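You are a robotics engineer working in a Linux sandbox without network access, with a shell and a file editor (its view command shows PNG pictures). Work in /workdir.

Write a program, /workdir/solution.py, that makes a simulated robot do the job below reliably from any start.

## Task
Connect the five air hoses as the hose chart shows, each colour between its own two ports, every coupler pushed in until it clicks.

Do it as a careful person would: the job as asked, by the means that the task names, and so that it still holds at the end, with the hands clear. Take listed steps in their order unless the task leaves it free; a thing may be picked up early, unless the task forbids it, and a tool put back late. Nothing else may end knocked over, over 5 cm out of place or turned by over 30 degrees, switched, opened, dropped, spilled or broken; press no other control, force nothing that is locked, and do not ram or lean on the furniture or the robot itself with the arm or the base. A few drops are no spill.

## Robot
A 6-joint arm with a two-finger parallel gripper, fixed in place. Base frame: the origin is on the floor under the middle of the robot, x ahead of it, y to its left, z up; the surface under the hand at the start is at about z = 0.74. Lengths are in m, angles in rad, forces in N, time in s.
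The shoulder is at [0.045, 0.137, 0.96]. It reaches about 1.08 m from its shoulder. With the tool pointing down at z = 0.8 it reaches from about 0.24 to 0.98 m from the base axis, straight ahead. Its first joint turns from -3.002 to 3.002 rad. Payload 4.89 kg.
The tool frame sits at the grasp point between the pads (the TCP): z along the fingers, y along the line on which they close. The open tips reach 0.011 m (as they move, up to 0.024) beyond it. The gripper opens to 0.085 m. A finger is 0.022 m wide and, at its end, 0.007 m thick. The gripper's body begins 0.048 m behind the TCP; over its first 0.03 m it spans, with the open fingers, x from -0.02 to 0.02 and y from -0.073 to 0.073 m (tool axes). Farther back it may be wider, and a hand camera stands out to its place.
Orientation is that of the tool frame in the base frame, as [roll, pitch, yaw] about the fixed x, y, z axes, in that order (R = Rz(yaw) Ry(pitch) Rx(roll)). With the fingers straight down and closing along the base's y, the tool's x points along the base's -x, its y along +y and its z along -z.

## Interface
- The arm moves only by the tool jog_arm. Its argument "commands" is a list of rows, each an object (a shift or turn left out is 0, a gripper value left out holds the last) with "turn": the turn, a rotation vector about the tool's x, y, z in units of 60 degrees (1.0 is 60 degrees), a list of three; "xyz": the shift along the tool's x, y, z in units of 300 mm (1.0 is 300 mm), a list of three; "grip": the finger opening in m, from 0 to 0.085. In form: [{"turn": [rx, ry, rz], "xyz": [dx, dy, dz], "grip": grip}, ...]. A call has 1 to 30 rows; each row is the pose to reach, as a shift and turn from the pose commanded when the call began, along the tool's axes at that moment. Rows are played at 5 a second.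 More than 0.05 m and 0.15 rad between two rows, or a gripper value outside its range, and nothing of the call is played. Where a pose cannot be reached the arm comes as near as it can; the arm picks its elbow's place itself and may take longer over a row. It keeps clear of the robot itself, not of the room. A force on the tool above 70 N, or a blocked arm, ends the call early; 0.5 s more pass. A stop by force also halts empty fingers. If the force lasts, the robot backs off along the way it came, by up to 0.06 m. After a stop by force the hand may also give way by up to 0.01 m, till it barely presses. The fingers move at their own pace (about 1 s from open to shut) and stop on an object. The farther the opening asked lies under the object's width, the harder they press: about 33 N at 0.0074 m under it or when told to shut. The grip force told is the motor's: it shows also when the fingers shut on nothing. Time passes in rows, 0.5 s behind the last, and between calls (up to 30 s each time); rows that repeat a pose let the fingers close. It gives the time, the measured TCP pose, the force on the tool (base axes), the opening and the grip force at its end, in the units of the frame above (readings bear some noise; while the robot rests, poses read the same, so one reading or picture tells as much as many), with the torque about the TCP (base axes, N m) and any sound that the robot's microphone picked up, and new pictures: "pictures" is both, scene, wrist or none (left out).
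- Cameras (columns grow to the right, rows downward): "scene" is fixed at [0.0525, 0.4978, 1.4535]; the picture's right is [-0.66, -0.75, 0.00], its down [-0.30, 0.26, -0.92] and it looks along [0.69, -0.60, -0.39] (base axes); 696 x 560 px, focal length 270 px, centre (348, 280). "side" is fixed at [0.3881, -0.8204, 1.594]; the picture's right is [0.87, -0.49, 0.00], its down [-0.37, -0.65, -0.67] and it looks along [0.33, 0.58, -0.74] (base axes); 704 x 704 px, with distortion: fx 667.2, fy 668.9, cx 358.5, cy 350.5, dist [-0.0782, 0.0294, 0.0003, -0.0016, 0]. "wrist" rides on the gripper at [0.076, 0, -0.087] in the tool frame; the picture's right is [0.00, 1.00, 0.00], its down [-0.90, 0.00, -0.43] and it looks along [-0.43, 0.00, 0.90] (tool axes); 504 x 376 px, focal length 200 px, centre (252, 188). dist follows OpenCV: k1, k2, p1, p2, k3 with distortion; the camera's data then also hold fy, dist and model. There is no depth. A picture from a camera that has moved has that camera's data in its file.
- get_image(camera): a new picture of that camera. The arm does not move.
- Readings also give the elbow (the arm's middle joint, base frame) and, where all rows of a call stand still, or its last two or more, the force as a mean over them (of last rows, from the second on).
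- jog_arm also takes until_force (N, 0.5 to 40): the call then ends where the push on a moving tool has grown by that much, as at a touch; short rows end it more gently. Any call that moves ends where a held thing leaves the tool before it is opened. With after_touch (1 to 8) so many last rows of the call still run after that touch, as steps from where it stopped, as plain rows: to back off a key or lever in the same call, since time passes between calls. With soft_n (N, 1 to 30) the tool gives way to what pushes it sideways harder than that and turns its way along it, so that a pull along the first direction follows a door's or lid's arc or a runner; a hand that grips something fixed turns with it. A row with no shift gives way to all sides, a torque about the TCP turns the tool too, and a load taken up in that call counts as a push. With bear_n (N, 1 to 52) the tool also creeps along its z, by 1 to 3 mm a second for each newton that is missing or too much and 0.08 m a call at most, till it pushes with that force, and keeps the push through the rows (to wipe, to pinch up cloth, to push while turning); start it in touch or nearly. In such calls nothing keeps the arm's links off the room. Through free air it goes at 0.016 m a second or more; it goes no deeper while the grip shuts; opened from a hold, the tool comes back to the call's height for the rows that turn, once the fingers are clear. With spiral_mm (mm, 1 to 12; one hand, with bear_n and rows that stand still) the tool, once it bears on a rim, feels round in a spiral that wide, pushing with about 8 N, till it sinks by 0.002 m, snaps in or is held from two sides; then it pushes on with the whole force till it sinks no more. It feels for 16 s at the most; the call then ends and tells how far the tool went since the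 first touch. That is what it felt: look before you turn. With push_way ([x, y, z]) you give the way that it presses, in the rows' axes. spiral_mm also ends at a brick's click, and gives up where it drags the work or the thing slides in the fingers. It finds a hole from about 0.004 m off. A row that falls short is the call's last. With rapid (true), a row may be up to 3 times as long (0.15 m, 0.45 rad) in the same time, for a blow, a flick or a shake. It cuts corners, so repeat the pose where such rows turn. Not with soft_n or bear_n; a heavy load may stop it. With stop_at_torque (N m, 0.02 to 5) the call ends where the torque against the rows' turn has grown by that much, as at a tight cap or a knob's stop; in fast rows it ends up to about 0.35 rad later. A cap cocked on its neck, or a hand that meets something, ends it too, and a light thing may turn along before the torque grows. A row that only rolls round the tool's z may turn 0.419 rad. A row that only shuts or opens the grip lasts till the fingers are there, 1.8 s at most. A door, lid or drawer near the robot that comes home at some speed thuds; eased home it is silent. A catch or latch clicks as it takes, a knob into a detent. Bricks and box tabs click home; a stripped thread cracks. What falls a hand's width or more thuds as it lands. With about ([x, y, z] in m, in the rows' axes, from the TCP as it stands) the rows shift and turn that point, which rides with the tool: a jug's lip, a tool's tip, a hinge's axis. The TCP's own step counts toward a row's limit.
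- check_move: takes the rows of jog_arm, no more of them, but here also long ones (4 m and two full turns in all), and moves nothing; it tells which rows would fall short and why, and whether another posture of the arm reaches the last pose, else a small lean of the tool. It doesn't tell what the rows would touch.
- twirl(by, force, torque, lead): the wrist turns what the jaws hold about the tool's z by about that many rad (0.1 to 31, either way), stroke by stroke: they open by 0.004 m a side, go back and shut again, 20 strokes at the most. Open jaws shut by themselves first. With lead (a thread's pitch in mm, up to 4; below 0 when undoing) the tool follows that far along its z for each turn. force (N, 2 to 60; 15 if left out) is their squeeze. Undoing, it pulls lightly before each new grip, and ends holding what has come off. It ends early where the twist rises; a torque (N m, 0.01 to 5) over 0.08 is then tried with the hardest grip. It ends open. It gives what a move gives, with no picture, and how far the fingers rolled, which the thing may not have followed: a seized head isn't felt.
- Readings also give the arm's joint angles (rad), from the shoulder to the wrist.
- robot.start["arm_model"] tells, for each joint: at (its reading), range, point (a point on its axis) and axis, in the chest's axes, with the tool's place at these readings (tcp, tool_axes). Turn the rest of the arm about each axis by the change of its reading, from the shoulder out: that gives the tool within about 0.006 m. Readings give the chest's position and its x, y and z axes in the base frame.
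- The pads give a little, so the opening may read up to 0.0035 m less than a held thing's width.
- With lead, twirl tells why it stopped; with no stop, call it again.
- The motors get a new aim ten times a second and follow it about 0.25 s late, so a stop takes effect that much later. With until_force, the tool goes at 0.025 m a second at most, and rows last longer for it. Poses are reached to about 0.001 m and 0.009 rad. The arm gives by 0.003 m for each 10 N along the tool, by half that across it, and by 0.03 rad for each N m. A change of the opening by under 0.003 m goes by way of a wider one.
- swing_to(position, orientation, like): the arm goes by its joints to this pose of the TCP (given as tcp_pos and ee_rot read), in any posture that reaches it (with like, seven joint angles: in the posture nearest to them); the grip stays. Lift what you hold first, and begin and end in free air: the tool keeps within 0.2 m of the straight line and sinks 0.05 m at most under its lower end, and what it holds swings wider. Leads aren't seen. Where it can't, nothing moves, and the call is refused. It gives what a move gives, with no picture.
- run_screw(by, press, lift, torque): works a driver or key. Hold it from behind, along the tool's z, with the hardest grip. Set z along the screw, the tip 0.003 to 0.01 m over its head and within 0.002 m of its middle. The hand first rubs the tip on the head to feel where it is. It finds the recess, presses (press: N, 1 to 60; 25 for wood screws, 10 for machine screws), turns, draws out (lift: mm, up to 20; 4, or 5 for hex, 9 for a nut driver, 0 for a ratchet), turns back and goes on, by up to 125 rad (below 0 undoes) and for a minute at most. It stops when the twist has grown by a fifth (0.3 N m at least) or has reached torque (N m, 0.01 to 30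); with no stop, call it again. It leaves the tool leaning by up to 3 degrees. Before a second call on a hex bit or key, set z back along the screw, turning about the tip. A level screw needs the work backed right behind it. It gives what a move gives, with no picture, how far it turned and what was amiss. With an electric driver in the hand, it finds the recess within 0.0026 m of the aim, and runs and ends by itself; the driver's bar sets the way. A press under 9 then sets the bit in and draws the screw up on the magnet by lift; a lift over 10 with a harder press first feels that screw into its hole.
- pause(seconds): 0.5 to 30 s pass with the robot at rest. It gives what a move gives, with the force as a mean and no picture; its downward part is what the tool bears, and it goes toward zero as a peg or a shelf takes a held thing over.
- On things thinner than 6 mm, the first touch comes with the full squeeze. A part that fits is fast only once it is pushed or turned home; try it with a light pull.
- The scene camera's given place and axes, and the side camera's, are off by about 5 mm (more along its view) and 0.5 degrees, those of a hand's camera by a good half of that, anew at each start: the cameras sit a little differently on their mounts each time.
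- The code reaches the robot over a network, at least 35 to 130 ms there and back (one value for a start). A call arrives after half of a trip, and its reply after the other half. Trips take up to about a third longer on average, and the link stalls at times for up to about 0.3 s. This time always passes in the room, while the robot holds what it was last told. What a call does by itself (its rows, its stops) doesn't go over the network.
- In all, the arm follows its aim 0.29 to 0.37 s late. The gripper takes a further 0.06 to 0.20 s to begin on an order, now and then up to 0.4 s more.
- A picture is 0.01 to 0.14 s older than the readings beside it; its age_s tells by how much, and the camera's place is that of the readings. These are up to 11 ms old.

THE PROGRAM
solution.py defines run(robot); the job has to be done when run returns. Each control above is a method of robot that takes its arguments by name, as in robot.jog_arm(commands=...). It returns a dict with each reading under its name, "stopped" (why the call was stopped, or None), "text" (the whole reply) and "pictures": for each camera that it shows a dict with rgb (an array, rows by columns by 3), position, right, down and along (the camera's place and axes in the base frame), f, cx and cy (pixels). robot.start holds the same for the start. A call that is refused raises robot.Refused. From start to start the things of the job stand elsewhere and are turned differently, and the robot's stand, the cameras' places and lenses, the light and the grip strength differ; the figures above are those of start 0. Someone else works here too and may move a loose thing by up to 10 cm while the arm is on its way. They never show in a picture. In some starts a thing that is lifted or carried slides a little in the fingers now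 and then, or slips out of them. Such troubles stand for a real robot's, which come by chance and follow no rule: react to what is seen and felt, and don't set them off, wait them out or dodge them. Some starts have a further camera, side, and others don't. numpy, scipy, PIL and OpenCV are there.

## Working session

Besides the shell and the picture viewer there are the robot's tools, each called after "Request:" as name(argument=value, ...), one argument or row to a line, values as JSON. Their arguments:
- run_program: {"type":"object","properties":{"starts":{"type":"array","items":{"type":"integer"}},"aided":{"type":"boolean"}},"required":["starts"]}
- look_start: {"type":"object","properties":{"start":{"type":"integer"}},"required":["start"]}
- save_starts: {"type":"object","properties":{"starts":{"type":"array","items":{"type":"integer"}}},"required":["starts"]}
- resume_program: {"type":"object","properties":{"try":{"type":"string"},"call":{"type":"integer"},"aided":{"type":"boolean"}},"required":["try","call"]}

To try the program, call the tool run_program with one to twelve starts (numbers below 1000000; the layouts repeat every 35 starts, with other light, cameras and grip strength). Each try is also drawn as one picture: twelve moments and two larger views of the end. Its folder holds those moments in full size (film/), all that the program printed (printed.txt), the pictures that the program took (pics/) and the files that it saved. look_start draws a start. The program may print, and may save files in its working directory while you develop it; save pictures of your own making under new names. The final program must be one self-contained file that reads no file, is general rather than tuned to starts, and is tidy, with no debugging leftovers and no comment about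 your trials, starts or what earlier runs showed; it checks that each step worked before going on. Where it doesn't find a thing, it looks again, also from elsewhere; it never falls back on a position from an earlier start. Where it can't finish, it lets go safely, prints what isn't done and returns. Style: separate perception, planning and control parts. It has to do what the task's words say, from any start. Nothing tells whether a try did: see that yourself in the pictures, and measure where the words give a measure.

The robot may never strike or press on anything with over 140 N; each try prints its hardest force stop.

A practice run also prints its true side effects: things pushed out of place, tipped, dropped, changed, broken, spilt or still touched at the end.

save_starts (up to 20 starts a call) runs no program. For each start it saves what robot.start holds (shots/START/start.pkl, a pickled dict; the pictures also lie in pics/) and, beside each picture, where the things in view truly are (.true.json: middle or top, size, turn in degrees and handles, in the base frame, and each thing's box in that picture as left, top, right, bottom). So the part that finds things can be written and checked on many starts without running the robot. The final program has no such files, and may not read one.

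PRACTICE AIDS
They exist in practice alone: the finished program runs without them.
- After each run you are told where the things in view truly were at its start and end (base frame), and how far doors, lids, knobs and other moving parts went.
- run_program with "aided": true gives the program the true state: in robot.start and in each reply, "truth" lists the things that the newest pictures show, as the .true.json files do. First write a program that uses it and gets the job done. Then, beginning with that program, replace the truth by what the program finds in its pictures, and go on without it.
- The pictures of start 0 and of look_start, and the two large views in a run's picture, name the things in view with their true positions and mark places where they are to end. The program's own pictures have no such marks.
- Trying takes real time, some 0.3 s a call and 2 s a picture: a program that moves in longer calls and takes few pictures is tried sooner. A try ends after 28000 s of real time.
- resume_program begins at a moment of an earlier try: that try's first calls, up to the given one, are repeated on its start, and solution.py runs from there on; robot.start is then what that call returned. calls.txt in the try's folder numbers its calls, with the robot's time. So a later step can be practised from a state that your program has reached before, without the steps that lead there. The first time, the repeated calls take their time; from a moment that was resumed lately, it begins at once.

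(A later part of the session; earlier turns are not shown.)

Request:
run_program(
  starts=[2105,2140,2175,2210,2245,2280,2315,2350,1135,2115,2150,2185],
  aided=true,
)

```text
start 2105: the program crashed; ended at 170 s after 103 calls; force stops 0; side effects: none; picture: runs/043_start2105/film.png
truly, at the start (base frame, m): blue hose middle [0.626, -0.177, 0.744]; blue coupler middle [0.597, -0.026, 0.747], turned -169.0 degrees; blue coupler middle [0.654, -0.328, 0.747], turned -169.0 degrees; red hose middle [0.821, -0.088, 0.745]; red coupler middle [0.854, 0.117, 0.747], turned 165.0 degrees; red coupler middle [0.785, -0.294, 0.748], turned -101.0 degrees; yellow hose middle [0.803, -0.155, 0.743]; yellow coupler middle [0.809, 0.138, 0.747], turned 175.0 degrees; yellow coupler middle [0.795, -0.449, 0.747], turned 174.0 degrees; green hose middle [0.6, -0.357, 0.744]; green coupler middle [0.549, -0.181, 0.747], turned -164.0 degrees; green coupler middle [0.65, -0.534, 0.747], turned -164.0 degrees; black hose middle [0.932, -0.187, 0.746]; black coupler middle [0.885, 0.005, 0.747], turned 178.0 degrees; black coupler middle [0.992, -0.374, 0.748], turned -76.0 degrees
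truly, at the end (base frame, m): blue hose middle [0.626, -0.177, 0.744]; blue coupler middle [0.597, -0.026, 0.747], turned -169.0 degrees; blue coupler middle [0.654, -0.328, 0.747], turned -169.0 degrees; red hose middle [0.821, 0.063, 0.745]; red coupler middle [0.839, 0.27, 0.747], turned 168.0 degrees; red coupler middle [0.791, -0.144, 0.748], turned -101.0 degrees; yellow hose middle [0.781, 0.07, 0.743]; yellow coupler middle [0.654, 0.31, 0.747], turned -126.0 degrees; yellow coupler middle [0.812, -0.218, 0.747], turned -178.0 degrees; green hose middle [0.6, -0.357, 0.744]; green coupler middle [0.549, -0.181, 0.747], turned -164.0 degrees; green coupler middle [0.65, -0.534, 0.747], turned -164.0 degrees; black hose middle [0.932, -0.187, 0.746]; black coupler middle [0.885, 0.005, 0.747], turned 178.0 degrees; black coupler middle [0.992, -0.374, 0.748], turned -76.0 degrees
[0/0 bla f-55 e86,107] tow [2/1 bla f-53 e85,103] tow [0/0 bla f-58 e86,107]
Traceback (most recent call last):
  File "solution.py", line 2099, in run
    try: job.run()
         ~~~~~~~^^
  File "solution.py", line 2030, in run
    self.attempt(self.step, self.unfinished())
    ~~~~~~~~~~~~^^^^^^^^^^^^^^^^^^^^^^^^^^^^^^
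  File "solution.py", line 2014, in attempt
    action(*arguments)
    ~~~~~~^^^^^^^^^^^^
  File "solution.py", line 1987, in step
    return self.free_hose(colour, lines[colour])
           ~~~~~~~~~~~~~~^^^^^^^^^^^^^^^^^^^^^^^
  File "solution.py", line 2063, in g
    try: r = f(self, *a, **k)
             ~^^^^^^^^^^^^^^^
  File "solution.py", line 1782, in free_hose
    means = (jam.lever, self.lever), (jam.swing, self.tow), (jam.rake, self.push), (jam.nudge, self.push)
                                                                                    ^^^^^^^^^
AttributeError: 'Jam' object has no attribute 'nudge'

start 2140: the program crashed; ended at 174 s after 103 calls; force stops 0; side effects: none; picture: runs/043_start2140/film.png
truly, at the start (base frame, m): blue hose middle [0.626, -0.177, 0.744]; blue coupler middle [0.597, -0.026, 0.747], turned -169.0 degrees; blue coupler middle [0.654, -0.328, 0.747], turned -169.0 degrees; red hose middle [0.821, -0.088, 0.745]; red coupler middle [0.854, 0.117, 0.747], turned 165.0 degrees; red coupler middle [0.785, -0.294, 0.748], turned -101.0 degrees; yellow hose middle [0.803, -0.155, 0.743]; yellow coupler middle [0.809, 0.138, 0.747], turned 175.0 degrees; yellow coupler middle [0.795, -0.449, 0.747], turned 174.0 degrees; green hose middle [0.6, -0.357, 0.744]; green coupler middle [0.549, -0.181, 0.747], turned -164.0 degrees; green coupler middle [0.65, -0.534, 0.747], turned -164.0 degrees; black hose middle [0.932, -0.187, 0.746]; black coupler middle [0.885, 0.005, 0.747], turned 178.0 degrees; black coupler middle [0.992, -0.374, 0.748], turned -76.0 degrees
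truly, at the end (base frame, m): blue hose middle [0.626, -0.177, 0.744]; blue coupler middle [0.597, -0.026, 0.747], turned -169.0 degrees; blue coupler middle [0.654, -0.328, 0.747], turned -169.0 degrees; red hose middle [0.812, 0.07, 0.745]; red coupler middle [0.843, 0.275, 0.747], turned 165.0 degrees; red coupler middle [0.785, -0.137, 0.747], turned -179.0 degrees; yellow hose middle [0.779, 0.071, 0.743]; yellow coupler middle [0.65, 0.31, 0.747], turned -124.0 degrees; yellow coupler middle [0.812, -0.216, 0.747], turned -178.0 degrees; green hose middle [0.6, -0.357, 0.744]; green coupler middle [0.549, -0.181, 0.747], turned -164.0 degrees; green coupler middle [0.65, -0.534, 0.747], turned -164.0 degrees; black hose middle [0.932, -0.187, 0.746]; black coupler middle [0.885, 0.005, 0.747], turned 178.0 degrees; black coupler middle [0.992, -0.374, 0.748], turned -76.0 degrees
[0/0 bla f-35 e87,83] tow [4/-2 bla f-40 e87,95] tow [4/-2 bla f-45 e84,88]
Traceback (most recent call last):
  File "solution.py", line 2099, in run
    try: job.run()
         ~~~~~~~^^
  File "solution.py", line 2030, in run
    self.attempt(self.step, self.unfinished())
    ~~~~~~~~~~~~^^^^^^^^^^^^^^^^^^^^^^^^^^^^^^
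  File "solution.py", line 2014, in attempt
    action(*arguments)
    ~~~~~~^^^^^^^^^^^^
  File "solution.py", line 1987, in step
    return self.free_hose(colour, lines[colour])
           ~~~~~~~~~~~~~~^^^^^^^^^^^^^^^^^^^^^^^
  File "solution.py", line 2063, in g
    try: r = f(self, *a, **k)
             ~^^^^^^^^^^^^^^^
  File "solution.py", line 1782, in free_hose
    means = (jam.lever, self.lever), (jam.swing, self.tow), (jam.rake, self.push), (jam.nudge, self.push)
                                                                                    ^^^^^^^^^
AttributeError: 'Jam' object has no attribute 'nudge'

start 2175: the program crashed; ended at 167 s after 102 calls; force stops 0; side effects: none; picture: runs/043_start2175/film.png
truly, at the start (base frame, m): blue hose middle [0.626, -0.177, 0.744]; blue coupler middle [0.597, -0.027, 0.747], turned -169.0 degrees; blue coupler middle [0.654, -0.328, 0.747], turned -169.0 degrees; red hose middle [0.821, -0.089, 0.745]; red coupler middle [0.854, 0.117, 0.747], turned 165.0 degrees; red coupler middle [0.785, -0.294, 0.748], turned -101.0 degrees; yellow hose middle [0.803, -0.155, 0.743]; yellow coupler middle [0.81, 0.138, 0.747], turned 175.0 degrees; yellow coupler middle [0.795, -0.449, 0.747], turned 174.0 degrees; green hose middle [0.6, -0.357, 0.744]; green coupler middle [0.549, -0.181, 0.747], turned -164.0 degrees; green coupler middle [0.649, -0.534, 0.747], turned -164.0 degrees; black hose middle [0.932, -0.187, 0.746]; black coupler middle [0.885, 0.005, 0.747], turned 178.0 degrees; black coupler middle [0.992, -0.374, 0.748], turned -76.0 degrees
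truly, at the end (base frame, m): blue hose middle [0.626, -0.177, 0.744]; blue coupler middle [0.597, -0.027, 0.747], turned -169.0 degrees; blue coupler middle [0.654, -0.328, 0.747], turned -169.0 degrees; red hose middle [0.82, 0.07, 0.745]; red coupler middle [0.839, 0.277, 0.747], turned 169.0 degrees; red coupler middle [0.792, -0.137, 0.748], turned -100.0 degrees; yellow hose middle [0.781, 0.071, 0.743]; yellow coupler middle [0.654, 0.311, 0.747], turned -125.0 degrees; yellow coupler middle [0.813, -0.216, 0.747], turned -179.0 degrees; green hose middle [0.6, -0.357, 0.744]; green coupler middle [0.549, -0.181, 0.747], turned -164.0 degrees; green coupler middle [0.649, -0.534, 0.747], turned -164.0 degrees; black hose middle [0.932, -0.187, 0.746]; black coupler middle [0.885, 0.005, 0.747], turned 178.0 degrees; black coupler middle [0.992, -0.374, 0.748], turned -76.0 degrees
[0/0 bla f-50 e87,97] tow [1/0 bla f-49 e88,96] tow [0/0 bla f-49 e88,97]
Traceback (most recent call last):
  File "solution.py", line 2099, in run
    try: job.run()
         ~~~~~~~^^
  File "solution.py", line 2030, in run
    self.attempt(self.step, self.unfinished())
    ~~~~~~~~~~~~^^^^^^^^^^^^^^^^^^^^^^^^^^^^^^
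  File "solution.py", line 2014, in attempt
    action(*arguments)
    ~~~~~~^^^^^^^^^^^^
  File "solution.py", line 1987, in step
    return self.free_hose(colour, lines[colour])
           ~~~~~~~~~~~~~~^^^^^^^^^^^^^^^^^^^^^^^
  File "solution.py", line 2063, in g
    try: r = f(self, *a, **k)
             ~^^^^^^^^^^^^^^^
  File "solution.py", line 1782, in free_hose
    means = (jam.lever, self.lever), (jam.swing, self.tow), (jam.rake, self.push), (jam.nudge, self.push)
                                                                                    ^^^^^^^^^
AttributeError: 'Jam' object has no attribute 'nudge'

start 2210: the program crashed; ended at 168 s after 103 calls; force stops 0; side effects: none; picture: runs/043_start2210/film.png
truly, at the start (base frame, m): blue hose middle [0.626, -0.177, 0.744]; blue coupler middle [0.597, -0.026, 0.747], turned -169.0 degrees; blue coupler middle [0.654, -0.328, 0.747], turned -169.0 degrees; red hose middle [0.821, -0.088, 0.745]; red coupler middle [0.854, 0.117, 0.747], turned 165.0 degrees; red coupler middle [0.785, -0.294, 0.748], turned -101.0 degrees; yellow hose middle [0.803, -0.155, 0.743]; yellow coupler middle [0.809, 0.138, 0.747], turned 175.0 degrees; yellow coupler middle [0.795, -0.449, 0.747], turned 174.0 degrees; green hose middle [0.6, -0.357, 0.744]; green coupler middle [0.549, -0.181, 0.747], turned -164.0 degrees; green coupler middle [0.65, -0.534, 0.747], turned -164.0 degrees; black hose middle [0.932, -0.187, 0.746]; black coupler middle [0.885, 0.005, 0.747], turned 178.0 degrees; black coupler middle [0.992, -0.374, 0.748], turned -76.0 degrees
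truly, at the end (base frame, m): blue hose middle [0.626, -0.177, 0.744]; blue coupler middle [0.597, -0.026, 0.747], turned -169.0 degrees; blue coupler middle [0.654, -0.328, 0.747], turned -169.0 degrees; red hose middle [0.822, 0.07, 0.744]; red coupler middle [0.841, 0.277, 0.747], turned 169.0 degrees; red coupler middle [0.793, -0.137, 0.748], turned -100.0 degrees; yellow hose middle [0.779, 0.073, 0.743]; yellow coupler middle [0.651, 0.313, 0.747], turned -125.0 degrees; yellow coupler middle [0.813, -0.214, 0.747], turned -180.0 degrees; green hose middle [0.6, -0.357, 0.744]; green coupler middle [0.549, -0.181, 0.747], turned -164.0 degrees; green coupler middle [0.65, -0.534, 0.747], turned -164.0 degrees; black hose middle [0.932, -0.187, 0.746]; black coupler middle [0.885, 0.005, 0.747], turned 178.0 degrees; black coupler middle [0.992, -0.374, 0.748], turned -76.0 degrees
[0/0 bla f-42 e83,86] tow [1/-0 bla f-42 e85,93] tow [1/-0 bla f-39 e88,86]
Traceback (most recent call last):
  File "solution.py", line 2099, in run
    try: job.run()
         ~~~~~~~^^
  File "solution.py", line 2030, in run
    self.attempt(self.step, self.unfinished())
    ~~~~~~~~~~~~^^^^^^^^^^^^^^^^^^^^^^^^^^^^^^
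  File "solution.py", line 2014, in attempt
    action(*arguments)
    ~~~~~~^^^^^^^^^^^^
  File "solution.py", line 1987, in step
    return self.free_hose(colour, lines[colour])
           ~~~~~~~~~~~~~~^^^^^^^^^^^^^^^^^^^^^^^
  File "solution.py", line 2063, in g
    try: r = f(self, *a, **k)
             ~^^^^^^^^^^^^^^^
  File "solution.py", line 1782, in free_hose
    means = (jam.lever, self.lever), (jam.swing, self.tow), (jam.rake, self.push), (jam.nudge, self.push)
                                                                                    ^^^^^^^^^
AttributeError: 'Jam' object has no attribute 'nudge'

start 2245: the program crashed; ended at 174 s after 103 calls; force stops 0; side effects: none; picture: runs/043_start2245/film.png
truly, at the start (base frame, m): blue hose middle [0.626, -0.177, 0.744]; blue coupler middle [0.597, -0.027, 0.747], turned -169.0 degrees; blue coupler middle [0.654, -0.328, 0.747], turned -169.0 degrees; red hose middle [0.821, -0.089, 0.745]; red coupler middle [0.854, 0.117, 0.747], turned 165.0 degrees; yellow hose middle [0.803, -0.155, 0.743]; yellow coupler middle [0.81, 0.138, 0.747], turned 175.0 degrees; yellow coupler middle [0.795, -0.449, 0.747], turned 174.0 degrees; green hose middle [0.6, -0.357, 0.744]; green coupler middle [0.549, -0.181, 0.747], turned -164.0 degrees; green coupler middle [0.649, -0.534, 0.747], turned -164.0 degrees; black hose middle [0.932, -0.187, 0.746]; black coupler middle [0.885, 0.005, 0.747], turned 178.0 degrees; black coupler middle [0.992, -0.374, 0.748], turned -76.0 degrees
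truly, at the end (base frame, m): blue hose middle [0.626, -0.177, 0.744]; blue coupler middle [0.597, -0.027, 0.747], turned -169.0 degrees; blue coupler middle [0.654, -0.328, 0.747], turned -169.0 degrees; red hose middle [0.823, 0.07, 0.744]; red coupler middle [0.842, 0.278, 0.747], turned 172.0 degrees; red coupler middle [0.793, -0.136, 0.748], turned -100.0 degrees; yellow hose middle [0.78, 0.072, 0.743]; yellow coupler middle [0.651, 0.308, 0.747], turned -121.0 degrees; yellow coupler middle [0.812, -0.216, 0.747], turned -179.0 degrees; green hose middle [0.6, -0.357, 0.744]; green coupler middle [0.549, -0.181, 0.747], turned -164.0 degrees; green coupler middle [0.649, -0.534, 0.747], turned -164.0 degrees; black hose middle [0.932, -0.187, 0.746]; black coupler middle [0.885, 0.005, 0.747], turned 178.0 degrees; black coupler middle [0.992, -0.374, 0.748], turned -76.0 degrees
[0/0 bla f-55 e88,108] tow [1/0 bla f-51 e85,106] tow [4/1 bla f-42 e90,91]
Traceback (most recent call last):
  File "solution.py", line 2099, in run
    try: job.run()
         ~~~~~~~^^
  File "solution.py", line 2030, in run
    self.attempt(self.step, self.unfinished())
    ~~~~~~~~~~~~^^^^^^^^^^^^^^^^^^^^^^^^^^^^^^
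  File "solution.py", line 2014, in attempt
    action(*arguments)
    ~~~~~~^^^^^^^^^^^^
  File "solution.py", line 1987, in step
    return self.free_hose(colour, lines[colour])
           ~~~~~~~~~~~~~~^^^^^^^^^^^^^^^^^^^^^^^
  File "solution.py", line 2063, in g
    try: r = f(self, *a, **k)
             ~^^^^^^^^^^^^^^^
  File "solution.py", line 1782, in free_hose
    means = (jam.lever, self.lever), (jam.swing, self.tow), (jam.rake, self.push), (jam.nudge, self.push)
                                                                                    ^^^^^^^^^
AttributeError: 'Jam' object has no attribute 'nudge'

start 2280: the program crashed; ended at 168 s after 102 calls; force stops 0; side effects: none; picture: runs/043_start2280/film.png
truly, at the start (base frame, m): blue hose middle [0.626, -0.177, 0.744]; blue coupler middle [0.597, -0.026, 0.747], turned -169.0 degrees; blue coupler middle [0.654, -0.328, 0.747], turned -169.0 degrees; red hose middle [0.821, -0.088, 0.745]; red coupler middle [0.854, 0.117, 0.747], turned 165.0 degrees; red coupler middle [0.785, -0.294, 0.748], turned -101.0 degrees; yellow hose middle [0.803, -0.155, 0.743]; yellow coupler middle [0.809, 0.138, 0.747], turned 175.0 degrees; yellow coupler middle [0.795, -0.449, 0.747], turned 174.0 degrees; green hose middle [0.6, -0.357, 0.744]; green coupler middle [0.549, -0.181, 0.747], turned -164.0 degrees; green coupler middle [0.65, -0.534, 0.747], turned -164.0 degrees; black hose middle [0.932, -0.187, 0.746]; black coupler middle [0.885, 0.005, 0.747], turned 178.0 degrees; black coupler middle [0.992, -0.374, 0.748], turned -76.0 degrees
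truly, at the end (base frame, m): blue hose middle [0.626, -0.177, 0.744]; blue coupler middle [0.597, -0.026, 0.747], turned -169.0 degrees; blue coupler middle [0.654, -0.328, 0.747], turned -169.0 degrees; red hose middle [0.822, 0.069, 0.744]; red coupler middle [0.84, 0.276, 0.747], turned 172.0 degrees; red coupler middle [0.793, -0.138, 0.748], turned -100.0 degrees; yellow hose middle [0.78, 0.069, 0.743]; yellow coupler middle [0.654, 0.311, 0.747], turned -126.0 degrees; yellow coupler middle [0.812, -0.218, 0.747], turned -178.0 degrees; green hose middle [0.6, -0.357, 0.744]; green coupler middle [0.549, -0.181, 0.747], turned -164.0 degrees; green coupler middle [0.65, -0.534, 0.747], turned -164.0 degrees; black hose middle [0.932, -0.187, 0.746]; black coupler middle [0.885, 0.005, 0.747], turned 178.0 degrees; black coupler middle [0.992, -0.374, 0.748], turned -76.0 degrees
[0/0 bla f-44 e84,93] tow [0/-0 bla f-44 e87,98] tow [1/1 bla f-35 e85,87]
Traceback (most recent call last):
  File "solution.py", line 2099, in run
    try: job.run()
         ~~~~~~~^^
  File "solution.py", line 2030, in run
    self.attempt(self.step, self.unfinished())
    ~~~~~~~~~~~~^^^^^^^^^^^^^^^^^^^^^^^^^^^^^^
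  File "solution.py", line 2014, in attempt
    action(*arguments)
    ~~~~~~^^^^^^^^^^^^
  File "solution.py", line 1987, in step
    return self.free_hose(colour, lines[colour])
           ~~~~~~~~~~~~~~^^^^^^^^^^^^^^^^^^^^^^^
  File "solution.py", line 2063, in g
    try: r = f(self, *a, **k)
             ~^^^^^^^^^^^^^^^
  File "solution.py", line 1782, in free_hose
    means = (jam.lever, self.lever), (jam.swing, self.tow), (jam.rake, self.push), (jam.nudge, self.push)
                                                                                    ^^^^^^^^^
AttributeError: 'Jam' object has no attribute 'nudge'

start 2315: the program crashed; ended at 173 s after 103 calls; force stops 0; side effects: none; picture: runs/043_start2315/film.png
truly, at the start (base frame, m): blue hose middle [0.626, -0.177, 0.744]; blue coupler middle [0.597, -0.026, 0.747], turned -169.0 degrees; blue coupler middle [0.654, -0.328, 0.747], turned -169.0 degrees; red hose middle [0.821, -0.088, 0.745]; red coupler middle [0.854, 0.117, 0.747], turned 165.0 degrees; red coupler middle [0.785, -0.294, 0.748], turned -101.0 degrees; yellow hose middle [0.803, -0.155, 0.743]; yellow coupler middle [0.809, 0.138, 0.747], turned 175.0 degrees; yellow coupler middle [0.795, -0.449, 0.747], turned 174.0 degrees; green hose middle [0.6, -0.357, 0.744]; green coupler middle [0.549, -0.181, 0.747], turned -164.0 degrees; green coupler middle [0.65, -0.534, 0.747], turned -164.0 degrees; black hose middle [0.932, -0.187, 0.746]; black coupler middle [0.885, 0.005, 0.747], turned 178.0 degrees; black coupler middle [0.992, -0.374, 0.748], turned -76.0 degrees
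truly, at the end (base frame, m): blue hose middle [0.626, -0.177, 0.744]; blue coupler middle [0.597, -0.026, 0.747], turned -169.0 degrees; blue coupler middle [0.654, -0.328, 0.747], turned -169.0 degrees; red hose middle [0.812, 0.071, 0.745]; red coupler middle [0.838, 0.278, 0.747], turned 170.0 degrees; red coupler middle [0.784, -0.135, 0.747], turned -178.0 degrees; yellow hose middle [0.78, 0.068, 0.743]; yellow coupler middle [0.654, 0.309, 0.747], turned -126.0 degrees; yellow coupler middle [0.811, -0.219, 0.747], turned -179.0 degrees; green hose middle [0.6, -0.357, 0.744]; green coupler middle [0.549, -0.181, 0.747], turned -164.0 degrees; green coupler middle [0.65, -0.534, 0.747], turned -164.0 degrees; black hose middle [0.932, -0.187, 0.746]; black coupler middle [0.885, 0.005, 0.747], turned 178.0 degrees; black coupler middle [0.992, -0.374, 0.748], turned -76.0 degrees
[0/0 bla f-55 e89,102] tow [2/1 bla f-47 e87,99] tow [0/-0 bla f-54 e86,104]
Traceback (most recent call last):
  File "solution.py", line 2099, in run
    try: job.run()
         ~~~~~~~^^
  File "solution.py", line 2030, in run
    self.attempt(self.step, self.unfinished())
    ~~~~~~~~~~~~^^^^^^^^^^^^^^^^^^^^^^^^^^^^^^
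  File "solution.py", line 2014, in attempt
    action(*arguments)
    ~~~~~~^^^^^^^^^^^^
  File "solution.py", line 1987, in step
    return self.free_hose(colour, lines[colour])
           ~~~~~~~~~~~~~~^^^^^^^^^^^^^^^^^^^^^^^
  File "solution.py", line 2063, in g
    try: r = f(self, *a, **k)
             ~^^^^^^^^^^^^^^^
  File "solution.py", line 1782, in free_hose
    means = (jam.lever, self.lever), (jam.swing, self.tow), (jam.rake, self.push), (jam.nudge, self.push)
                                                                                    ^^^^^^^^^
AttributeError: 'Jam' object has no attribute 'nudge'

start 2350: the program crashed; ended at 173 s after 103 calls; force stops 0; side effects: none; picture: runs/043_start2350/film.png
truly, at the start (base frame, m): blue hose middle [0.626, -0.177, 0.744]; blue coupler middle [0.597, -0.027, 0.747], turned -169.0 degrees; blue coupler middle [0.654, -0.328, 0.747], turned -169.0 degrees; red hose middle [0.821, -0.089, 0.745]; red coupler middle [0.854, 0.117, 0.747], turned 165.0 degrees; red coupler middle [0.785, -0.294, 0.748], turned -101.0 degrees; yellow hose middle [0.803, -0.155, 0.743]; yellow coupler middle [0.81, 0.138, 0.747], turned 175.0 degrees; yellow coupler middle [0.795, -0.449, 0.747], turned 174.0 degrees; green hose middle [0.6, -0.357, 0.744]; green coupler middle [0.549, -0.181, 0.747], turned -164.0 degrees; green coupler middle [0.649, -0.534, 0.747], turned -164.0 degrees; black hose middle [0.932, -0.187, 0.746]; black coupler middle [0.885, 0.005, 0.747], turned 178.0 degrees; black coupler middle [0.992, -0.374, 0.748], turned -76.0 degrees
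truly, at the end (base frame, m): blue hose middle [0.626, -0.177, 0.744]; blue coupler middle [0.597, -0.027, 0.747], turned -169.0 degrees; blue coupler middle [0.654, -0.328, 0.747], turned -169.0 degrees; red hose middle [0.822, 0.067, 0.744]; red coupler middle [0.841, 0.274, 0.747], turned 171.0 degrees; red coupler middle [0.793, -0.14, 0.748], turned -100.0 degrees; yellow hose middle [0.779, 0.07, 0.743]; yellow coupler middle [0.65, 0.307, 0.747], turned -122.0 degrees; yellow coupler middle [0.812, -0.217, 0.747], turned -178.0 degrees; green hose middle [0.6, -0.357, 0.744]; green coupler middle [0.549, -0.181, 0.747], turned -164.0 degrees; green coupler middle [0.649, -0.534, 0.747], turned -164.0 degrees; black hose middle [0.932, -0.187, 0.746]; black coupler middle [0.885, 0.005, 0.747], turned 178.0 degrees; black coupler middle [0.992, -0.374, 0.748], turned -76.0 degrees
[0/0 bla f-41 e86,86] tow [2/-1 bla f-44 e85,92] tow [4/-2 bla f-50 e88,94]
Traceback (most recent call last):
  File "solution.py", line 2099, in run
    try: job.run()
         ~~~~~~~^^
  File "solution.py", line 2030, in run
    self.attempt(self.step, self.unfinished())
    ~~~~~~~~~~~~^^^^^^^^^^^^^^^^^^^^^^^^^^^^^^
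  File "solution.py", line 2014, in attempt
    action(*arguments)
    ~~~~~~^^^^^^^^^^^^
  File "solution.py", line 1987, in step
    return self.free_hose(colour, lines[colour])
           ~~~~~~~~~~~~~~^^^^^^^^^^^^^^^^^^^^^^^
  File "solution.py", line 2063, in g
    try: r = f(self, *a, **k)
             ~^^^^^^^^^^^^^^^
  File "solution.py", line 1782, in free_hose
    means = (jam.lever, self.lever), (jam.swing, self.tow), (jam.rake, self.push), (jam.nudge, self.push)
                                                                                    ^^^^^^^^^
AttributeError: 'Jam' object has no attribute 'nudge'

start 1135: the program crashed; ended at 186 s after 106 calls; force stops 0; side effects: none; picture: runs/043_start1135/film.png
truly, at the start (base frame, m): blue hose middle [0.593, -0.229, 0.744]; blue coupler middle [0.618, -0.078, 0.747], turned 171.0 degrees; blue coupler middle [0.566, -0.381, 0.747], turned 171.0 degrees; red hose middle [0.849, -0.133, 0.745]; red coupler middle [0.867, 0.073, 0.747], turned 160.0 degrees; red coupler middle [0.868, -0.339, 0.747], turned -159.0 degrees; yellow hose middle [0.808, -0.328, 0.743]; yellow coupler middle [0.895, -0.049, 0.747], turned 152.0 degrees; yellow coupler middle [0.747, -0.614, 0.747], turned 164.0 degrees; green hose middle [0.635, -0.415, 0.744]; green coupler middle [0.624, -0.232, 0.747], turned -177.0 degrees; green coupler middle [0.643, -0.598, 0.747], turned -177.0 degrees; black hose middle [0.899, -0.281, 0.746]; black coupler middle [0.945, -0.089, 0.747], turned -12.0 degrees; black coupler middle [0.846, -0.472, 0.747], turned 165.0 degrees
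truly, at the end (base frame, m): blue hose middle [0.593, -0.229, 0.744]; blue coupler middle [0.618, -0.078, 0.747], turned 171.0 degrees; blue coupler middle [0.566, -0.381, 0.747], turned 171.0 degrees; red hose middle [0.847, 0.015, 0.745]; red coupler middle [0.842, 0.223, 0.747], turned 159.0 degrees; red coupler middle [0.85, -0.194, 0.747], turned -167.0 degrees; yellow hose middle [0.785, 0.144, 0.744]; yellow coupler middle [0.595, 0.332, 0.747], turned -111.0 degrees; yellow coupler middle [0.84, -0.129, 0.747], turned 162.0 degrees; green hose middle [0.635, -0.415, 0.744]; green coupler middle [0.624, -0.232, 0.747], turned -177.0 degrees; green coupler middle [0.643, -0.598, 0.747], turned -177.0 degrees; black hose middle [0.899, -0.281, 0.746]; black coupler middle [0.945, -0.089, 0.747], turned -12.0 degrees; black coupler middle [0.846, -0.472, 0.747], turned 165.0 degrees; hose chart middle [1.055, -0.375, 0.873], turned -75.0 degrees
[0/0 bla f-31 e90,60] tow [0/0 bla f-31 e91,59] tow [1/0 bla f-30 e91,61]
Traceback (most recent call last):
  File "solution.py", line 2099, in run
    try: job.run()
         ~~~~~~~^^
  File "solution.py", line 2030, in run
    self.attempt(self.step, self.unfinished())
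    ~~~~~~~~~~~~^^^^^^^^^^^^^^^^^^^^^^^^^^^^^^
  File "solution.py", line 2014, in attempt
    action(*arguments)
    ~~~~~~^^^^^^^^^^^^
  File "solution.py", line 1987, in step
    return self.free_hose(colour, lines[colour])
           ~~~~~~~~~~~~~~^^^^^^^^^^^^^^^^^^^^^^^
  File "solution.py", line 2063, in g
    try: r = f(self, *a, **k)
             ~^^^^^^^^^^^^^^^
  File "solution.py", line 1782, in free_hose
    means = (jam.lever, self.lever), (jam.swing, self.tow), (jam.rake, self.push), (jam.nudge, self.push)
                                                                                    ^^^^^^^^^
AttributeError: 'Jam' object has no attribute 'nudge'

start 2115: the program crashed; ended at 243 s after 138 calls; force stops 0; side effects: none; picture: runs/043_start2115/film.png
truly, at the start (base frame, m): blue hose middle [0.593, -0.229, 0.744]; blue coupler middle [0.618, -0.078, 0.747], turned 171.0 degrees; blue coupler middle [0.566, -0.381, 0.747], turned 171.0 degrees; red hose middle [0.849, -0.133, 0.745]; red coupler middle [0.867, 0.073, 0.747], turned 160.0 degrees; red coupler middle [0.868, -0.339, 0.747], turned -159.0 degrees; yellow hose middle [0.808, -0.328, 0.743]; yellow coupler middle [0.895, -0.05, 0.747], turned 152.0 degrees; yellow coupler middle [0.747, -0.614, 0.747], turned 164.0 degrees; green hose middle [0.635, -0.415, 0.744]; green coupler middle [0.624, -0.232, 0.747], turned -177.0 degrees; green coupler middle [0.643, -0.598, 0.747], turned -177.0 degrees; black hose middle [0.899, -0.281, 0.746]; black coupler middle [0.945, -0.089, 0.747], turned -12.0 degrees; black coupler middle [0.846, -0.472, 0.747], turned 165.0 degrees
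truly, at the end (base frame, m): blue hose middle [0.593, -0.229, 0.744]; blue coupler middle [0.618, -0.078, 0.747], turned 171.0 degrees; blue coupler middle [0.566, -0.381, 0.747], turned 171.0 degrees; red hose middle [0.843, 0.013, 0.745]; red coupler middle [0.837, 0.222, 0.747], turned 43.0 degrees; red coupler middle [0.85, -0.195, 0.747], turned -166.0 degrees; yellow hose middle [0.779, 0.137, 0.744]; yellow coupler middle [0.591, 0.33, 0.747], turned -110.0 degrees; yellow coupler middle [0.834, -0.136, 0.747], turned 154.0 degrees; green hose middle [0.635, -0.415, 0.744]; green coupler middle [0.624, -0.232, 0.747], turned -177.0 degrees; green coupler middle [0.643, -0.598, 0.747], turned -177.0 degrees; black hose middle [0.899, -0.281, 0.746]; black coupler middle [0.945, -0.089, 0.747], turned -12.0 degrees; black coupler middle [0.846, -0.472, 0.747], turned 165.0 degrees; hose chart middle [1.055, -0.375, 0.873], turned -75.0 degrees
[0/0 bla f-29 e85,64] tow [1/-0 bla f-31 e89,63] tow [0/-0 bla f-32 e86,67] tow [1/-0 bla f-31 e86,59]
Traceback (most recent call last):
  File "solution.py", line 2099, in run
    try: job.run()
         ~~~~~~~^^
  File "solution.py", line 2030, in run
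    self.attempt(self.step, self.unfinished())
    ~~~~~~~~~~~~^^^^^^^^^^^^^^^^^^^^^^^^^^^^^^
  File "solution.py", line 2014, in attempt
    action(*arguments)
    ~~~~~~^^^^^^^^^^^^
  File "solution.py", line 1987, in step
    return self.free_hose(colour, lines[colour])
           ~~~~~~~~~~~~~~^^^^^^^^^^^^^^^^^^^^^^^
  File "solution.py", line 2063, in g
    try: r = f(self, *a, **k)
             ~^^^^^^^^^^^^^^^
  File "solution.py", line 1782, in free_hose
    means = (jam.lever, self.lever), (jam.swing, self.tow), (jam.rake, self.push), (jam.nudge, self.push)
                                                                                    ^^^^^^^^^
AttributeError: 'Jam' object has no attribute 'nudge'

start 2150: the program crashed; ended at 175 s after 105 calls; force stops 0; side effects: none; picture: runs/043_start2150/film.png
truly, at the start (base frame, m): blue hose middle [0.593, -0.229, 0.744]; blue coupler middle [0.618, -0.078, 0.747], turned 171.0 degrees; blue coupler middle [0.566, -0.381, 0.747], turned 171.0 degrees; red hose middle [0.849, -0.133, 0.745]; red coupler middle [0.867, 0.073, 0.747], turned 160.0 degrees; red coupler middle [0.868, -0.339, 0.747], turned -159.0 degrees; yellow hose middle [0.808, -0.328, 0.743]; yellow coupler middle [0.895, -0.049, 0.747], turned 152.0 degrees; yellow coupler middle [0.747, -0.614, 0.747], turned 164.0 degrees; green hose middle [0.635, -0.415, 0.744]; green coupler middle [0.624, -0.232, 0.747], turned -177.0 degrees; green coupler middle [0.643, -0.598, 0.747], turned -177.0 degrees; black hose middle [0.899, -0.281, 0.746]; black coupler middle [0.945, -0.089, 0.747], turned -12.0 degrees; black coupler middle [0.846, -0.472, 0.747], turned 165.0 degrees
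truly, at the end (base frame, m): blue hose middle [0.593, -0.229, 0.744]; blue coupler middle [0.618, -0.078, 0.747], turned 171.0 degrees; blue coupler middle [0.566, -0.381, 0.747], turned 171.0 degrees; red hose middle [0.849, 0.012, 0.745]; red coupler middle [0.837, 0.22, 0.747], turned 172.0 degrees; red coupler middle [0.85, -0.197, 0.747], turned -167.0 degrees; yellow hose middle [0.79, 0.137, 0.744]; yellow coupler middle [0.603, 0.329, 0.747], turned -113.0 degrees; yellow coupler middle [0.841, -0.136, 0.747], turned 161.0 degrees; green hose middle [0.635, -0.415, 0.744]; green coupler middle [0.624, -0.232, 0.747], turned -177.0 degrees; green coupler middle [0.643, -0.598, 0.747], turned -177.0 degrees; black hose middle [0.899, -0.281, 0.746]; black coupler middle [0.945, -0.089, 0.747], turned -12.0 degrees; black coupler middle [0.846, -0.472, 0.747], turned 165.0 degrees; hose chart middle [1.055, -0.375, 0.873], turned -75.0 degrees
[0/0 bla f-32 e86,62] tow [0/-0 bla f-30 e89,62] tow [0/-0 bla f-32 e91,60]
Traceback (most recent call last):
  File "solution.py", line 2099, in run
    try: job.run()
         ~~~~~~~^^
  File "solution.py", line 2030, in run
    self.attempt(self.step, self.unfinished())
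    ~~~~~~~~~~~~^^^^^^^^^^^^^^^^^^^^^^^^^^^^^^
  File "solution.py", line 2014, in attempt
    action(*arguments)
    ~~~~~~^^^^^^^^^^^^
  File "solution.py", line 1987, in step
    return self.free_hose(colour, lines[colour])
           ~~~~~~~~~~~~~~^^^^^^^^^^^^^^^^^^^^^^^
  File "solution.py", line 2063, in g
    try: r = f(self, *a, **k)
             ~^^^^^^^^^^^^^^^
  File "solution.py", line 1782, in free_hose
    means = (jam.lever, self.lever), (jam.swing, self.tow), (jam.rake, self.push), (jam.nudge, self.push)
                                                                                    ^^^^^^^^^
AttributeError: 'Jam' object has no attribute 'nudge'

start 2185: the program crashed; ended at 183 s after 104 calls; force stops 0; side effects: none; picture: runs/043_start2185/film.png
truly, at the start (base frame, m): blue hose middle [0.593, -0.229, 0.744]; blue coupler middle [0.618, -0.078, 0.747], turned 171.0 degrees; blue coupler middle [0.566, -0.381, 0.747], turned 171.0 degrees; red hose middle [0.849, -0.133, 0.745]; red coupler middle [0.867, 0.073, 0.747], turned 160.0 degrees; red coupler middle [0.868, -0.339, 0.747], turned -159.0 degrees; yellow hose middle [0.808, -0.328, 0.743]; yellow coupler middle [0.895, -0.049, 0.747], turned 152.0 degrees; yellow coupler middle [0.747, -0.614, 0.747], turned 164.0 degrees; green hose middle [0.635, -0.415, 0.744]; green coupler middle [0.624, -0.232, 0.747], turned -177.0 degrees; green coupler middle [0.643, -0.598, 0.747], turned -177.0 degrees; black hose middle [0.899, -0.281, 0.746]; black coupler middle [0.945, -0.089, 0.747], turned -12.0 degrees; black coupler middle [0.846, -0.472, 0.747], turned 165.0 degrees
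truly, at the end (base frame, m): blue hose middle [0.593, -0.229, 0.744]; blue coupler middle [0.618, -0.078, 0.747], turned 171.0 degrees; blue coupler middle [0.566, -0.381, 0.747], turned 171.0 degrees; red hose middle [0.846, 0.01, 0.745]; red coupler middle [0.839, 0.219, 0.747], turned 159.0 degrees; red coupler middle [0.85, -0.198, 0.747], turned -167.0 degrees; yellow hose middle [0.785, 0.137, 0.744]; yellow coupler middle [0.598, 0.333, 0.747], turned -114.0 degrees; yellow coupler middle [0.84, -0.137, 0.747], turned 161.0 degrees; green hose middle [0.635, -0.415, 0.744]; green coupler middle [0.624, -0.232, 0.747], turned -177.0 degrees; green coupler middle [0.643, -0.598, 0.747], turned -177.0 degrees; black hose middle [0.899, -0.281, 0.746]; black coupler middle [0.945, -0.089, 0.747], turned -12.0 degrees; black coupler middle [0.846, -0.472, 0.747], turned 165.0 degrees; hose chart middle [1.055, -0.375, 0.873], turned -75.0 degrees
[0/0 bla f-30 e94,60] tow [0/-0 bla f-29 e91,60] tow [1/-0 bla f-30 e90,63]
Traceback (most recent call last):
  File "solution.py", line 2099, in run
    try: job.run()
         ~~~~~~~^^
  File "solution.py", line 2030, in run
    self.attempt(self.step, self.unfinished())
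    ~~~~~~~~~~~~^^^^^^^^^^^^^^^^^^^^^^^^^^^^^^
  File "solution.py", line 2014, in attempt
    action(*arguments)
    ~~~~~~^^^^^^^^^^^^
  File "solution.py", line 1987, in step
    return self.free_hose(colour, lines[colour])
           ~~~~~~~~~~~~~~^^^^^^^^^^^^^^^^^^^^^^^
  File "solution.py", line 2063, in g
    try: r = f(self, *a, **k)
             ~^^^^^^^^^^^^^^^
  File "solution.py", line 1782, in free_hose
    means = (jam.lever, self.lever), (jam.swing, self.tow), (jam.rake, self.push), (jam.nudge, self.push)
                                                                                    ^^^^^^^^^
AttributeError: 'Jam' object has no attribute 'nudge'
```

```bash
cd /workdir && grep -n "nudge" src/*.py; ls src; wc -l src/*.py; cat build.sh; cat dev_r2.py
```

```text
src/25_chart.py:60:    def nudged(x):
src/25_chart.py:63:    fit = minimize(lambda x: -score(nudged(x)), np.zeros(3), method="Nelder-Mead",
src/25_chart.py:65:    return nudged(fit.x) if -fit.fun > 0.9 else None
src/80_job.py:209:        means = (jam.lever, self.lever), (jam.swing, self.tow), (jam.rake, self.push), (jam.nudge, self.push)
10_head.py
15_hand.py
20_view.py
25_chart.py
28_trace.py
30_hose.py
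50_kin.py
53_scene.py
55_plan.py
70_arm.py
80_job.py
   148 src/10_head.py
    26 src/15_hand.py
   188 src/20_view.py
    88 src/25_chart.py
    85 src/28_trace.py
   236 src/30_hose.py
    84 src/50_kin.py
    80 src/53_scene.py
   539 src/55_plan.py
    99 src/70_arm.py
   480 src/80_job.py
  2053 total
#!/bin/bash
# build.sh [dev tail]: solution.py = src parts (+ dev tail)
cat src/*.py > sol.py
cat sol.py $@ > solution.py


import pickle as _pk, base64 as _b64
class _Done(Exception): pass
def run(robot):
    job = Job(robot); out = []
    def wrap(name, after):
        f = getattr(Job, name)
        def g(self, *a, **k):
            try: r = f(self, *a, **k)
            except Setback as e: out.append(f"!{name}:{e}"); raise
            after(self, r, *a); return r
        setattr(Job, name, g)
    def sv(self, r):
        sc = self.scene; t = "[%.0f/%.0f" % (1e3 * np.linalg.norm(sc.chart.middle - sc.chart_at_first.middle), np.degrees(sc.chart.yaw - sc.chart_at_first.yaw))
        for c in sc.caught:
            if c in r[1]:
                j = Jam(self.planner, c, r[1][c]); t += " %s f%.0f e%.0f,%.0f" % (c[:3], 1e3 * (j.fold - j.corner) @ j.out, 1e3 * j.x[4], 1e3 * j.y[4])
        out.append(t + "]")
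    wrap("survey", sv)
    for n in ("tow", "push", "lever"): wrap(n, lambda self, r, a, n=n: out.append(n))
    wrap("free_hose", lambda *a: None)
    for n in ("rake", "swing"):
        def h(self, f=getattr(Jam, n), n=n):
            r = f(self)
            if r: out.append(n + "=")
            return r
        setattr(Jam, n, h)
    mv = Arm.move
    def move(self, *g, **k):
        r = mv(self, *g, **k)
        if k.get("until_force") in (8, 18) and not r: out.append("(stop%d %.0fmm)" % (k["until_force"], 1e3 * np.linalg.norm(self.pose.p - g[-1].p)))
        if k.get("until_force") == 18: out.append("(o%.1f)" % (1e3 * self.opening))
        return r
    Arm.move = move
    def stop(self, *a): raise _Done
    Job.begin_hose = stop
    if "_STATE" in globals():
        def set_up(self):
            o, y, shift, twist, white, foot, yaw, caught = _pk.loads(_b64.b64decode(_STATE))
            m = self.arm.mount; m.shift, m.twist, m.white = np.array(shift), np.array(twist), np.array(white)
            self.scene = Scene(Rig(np.array(o), y), Chart(np.array(foot), yaw), dict(blue=(2, 3), red=(1, 4), yellow=(0, 6), green=(5, 8), black=(7, 9)))
            self.scene.caught, self.scene.chart_handled, self.surveys = caught, 3, 5
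            self.planner = Planner(self.arm.kinematics, self.arm.camera_in_tool, self.scene)
        Job.set_up = set_up
    try: job.run()
    except _Done: pass
    finally: print(" ".join(out))
```

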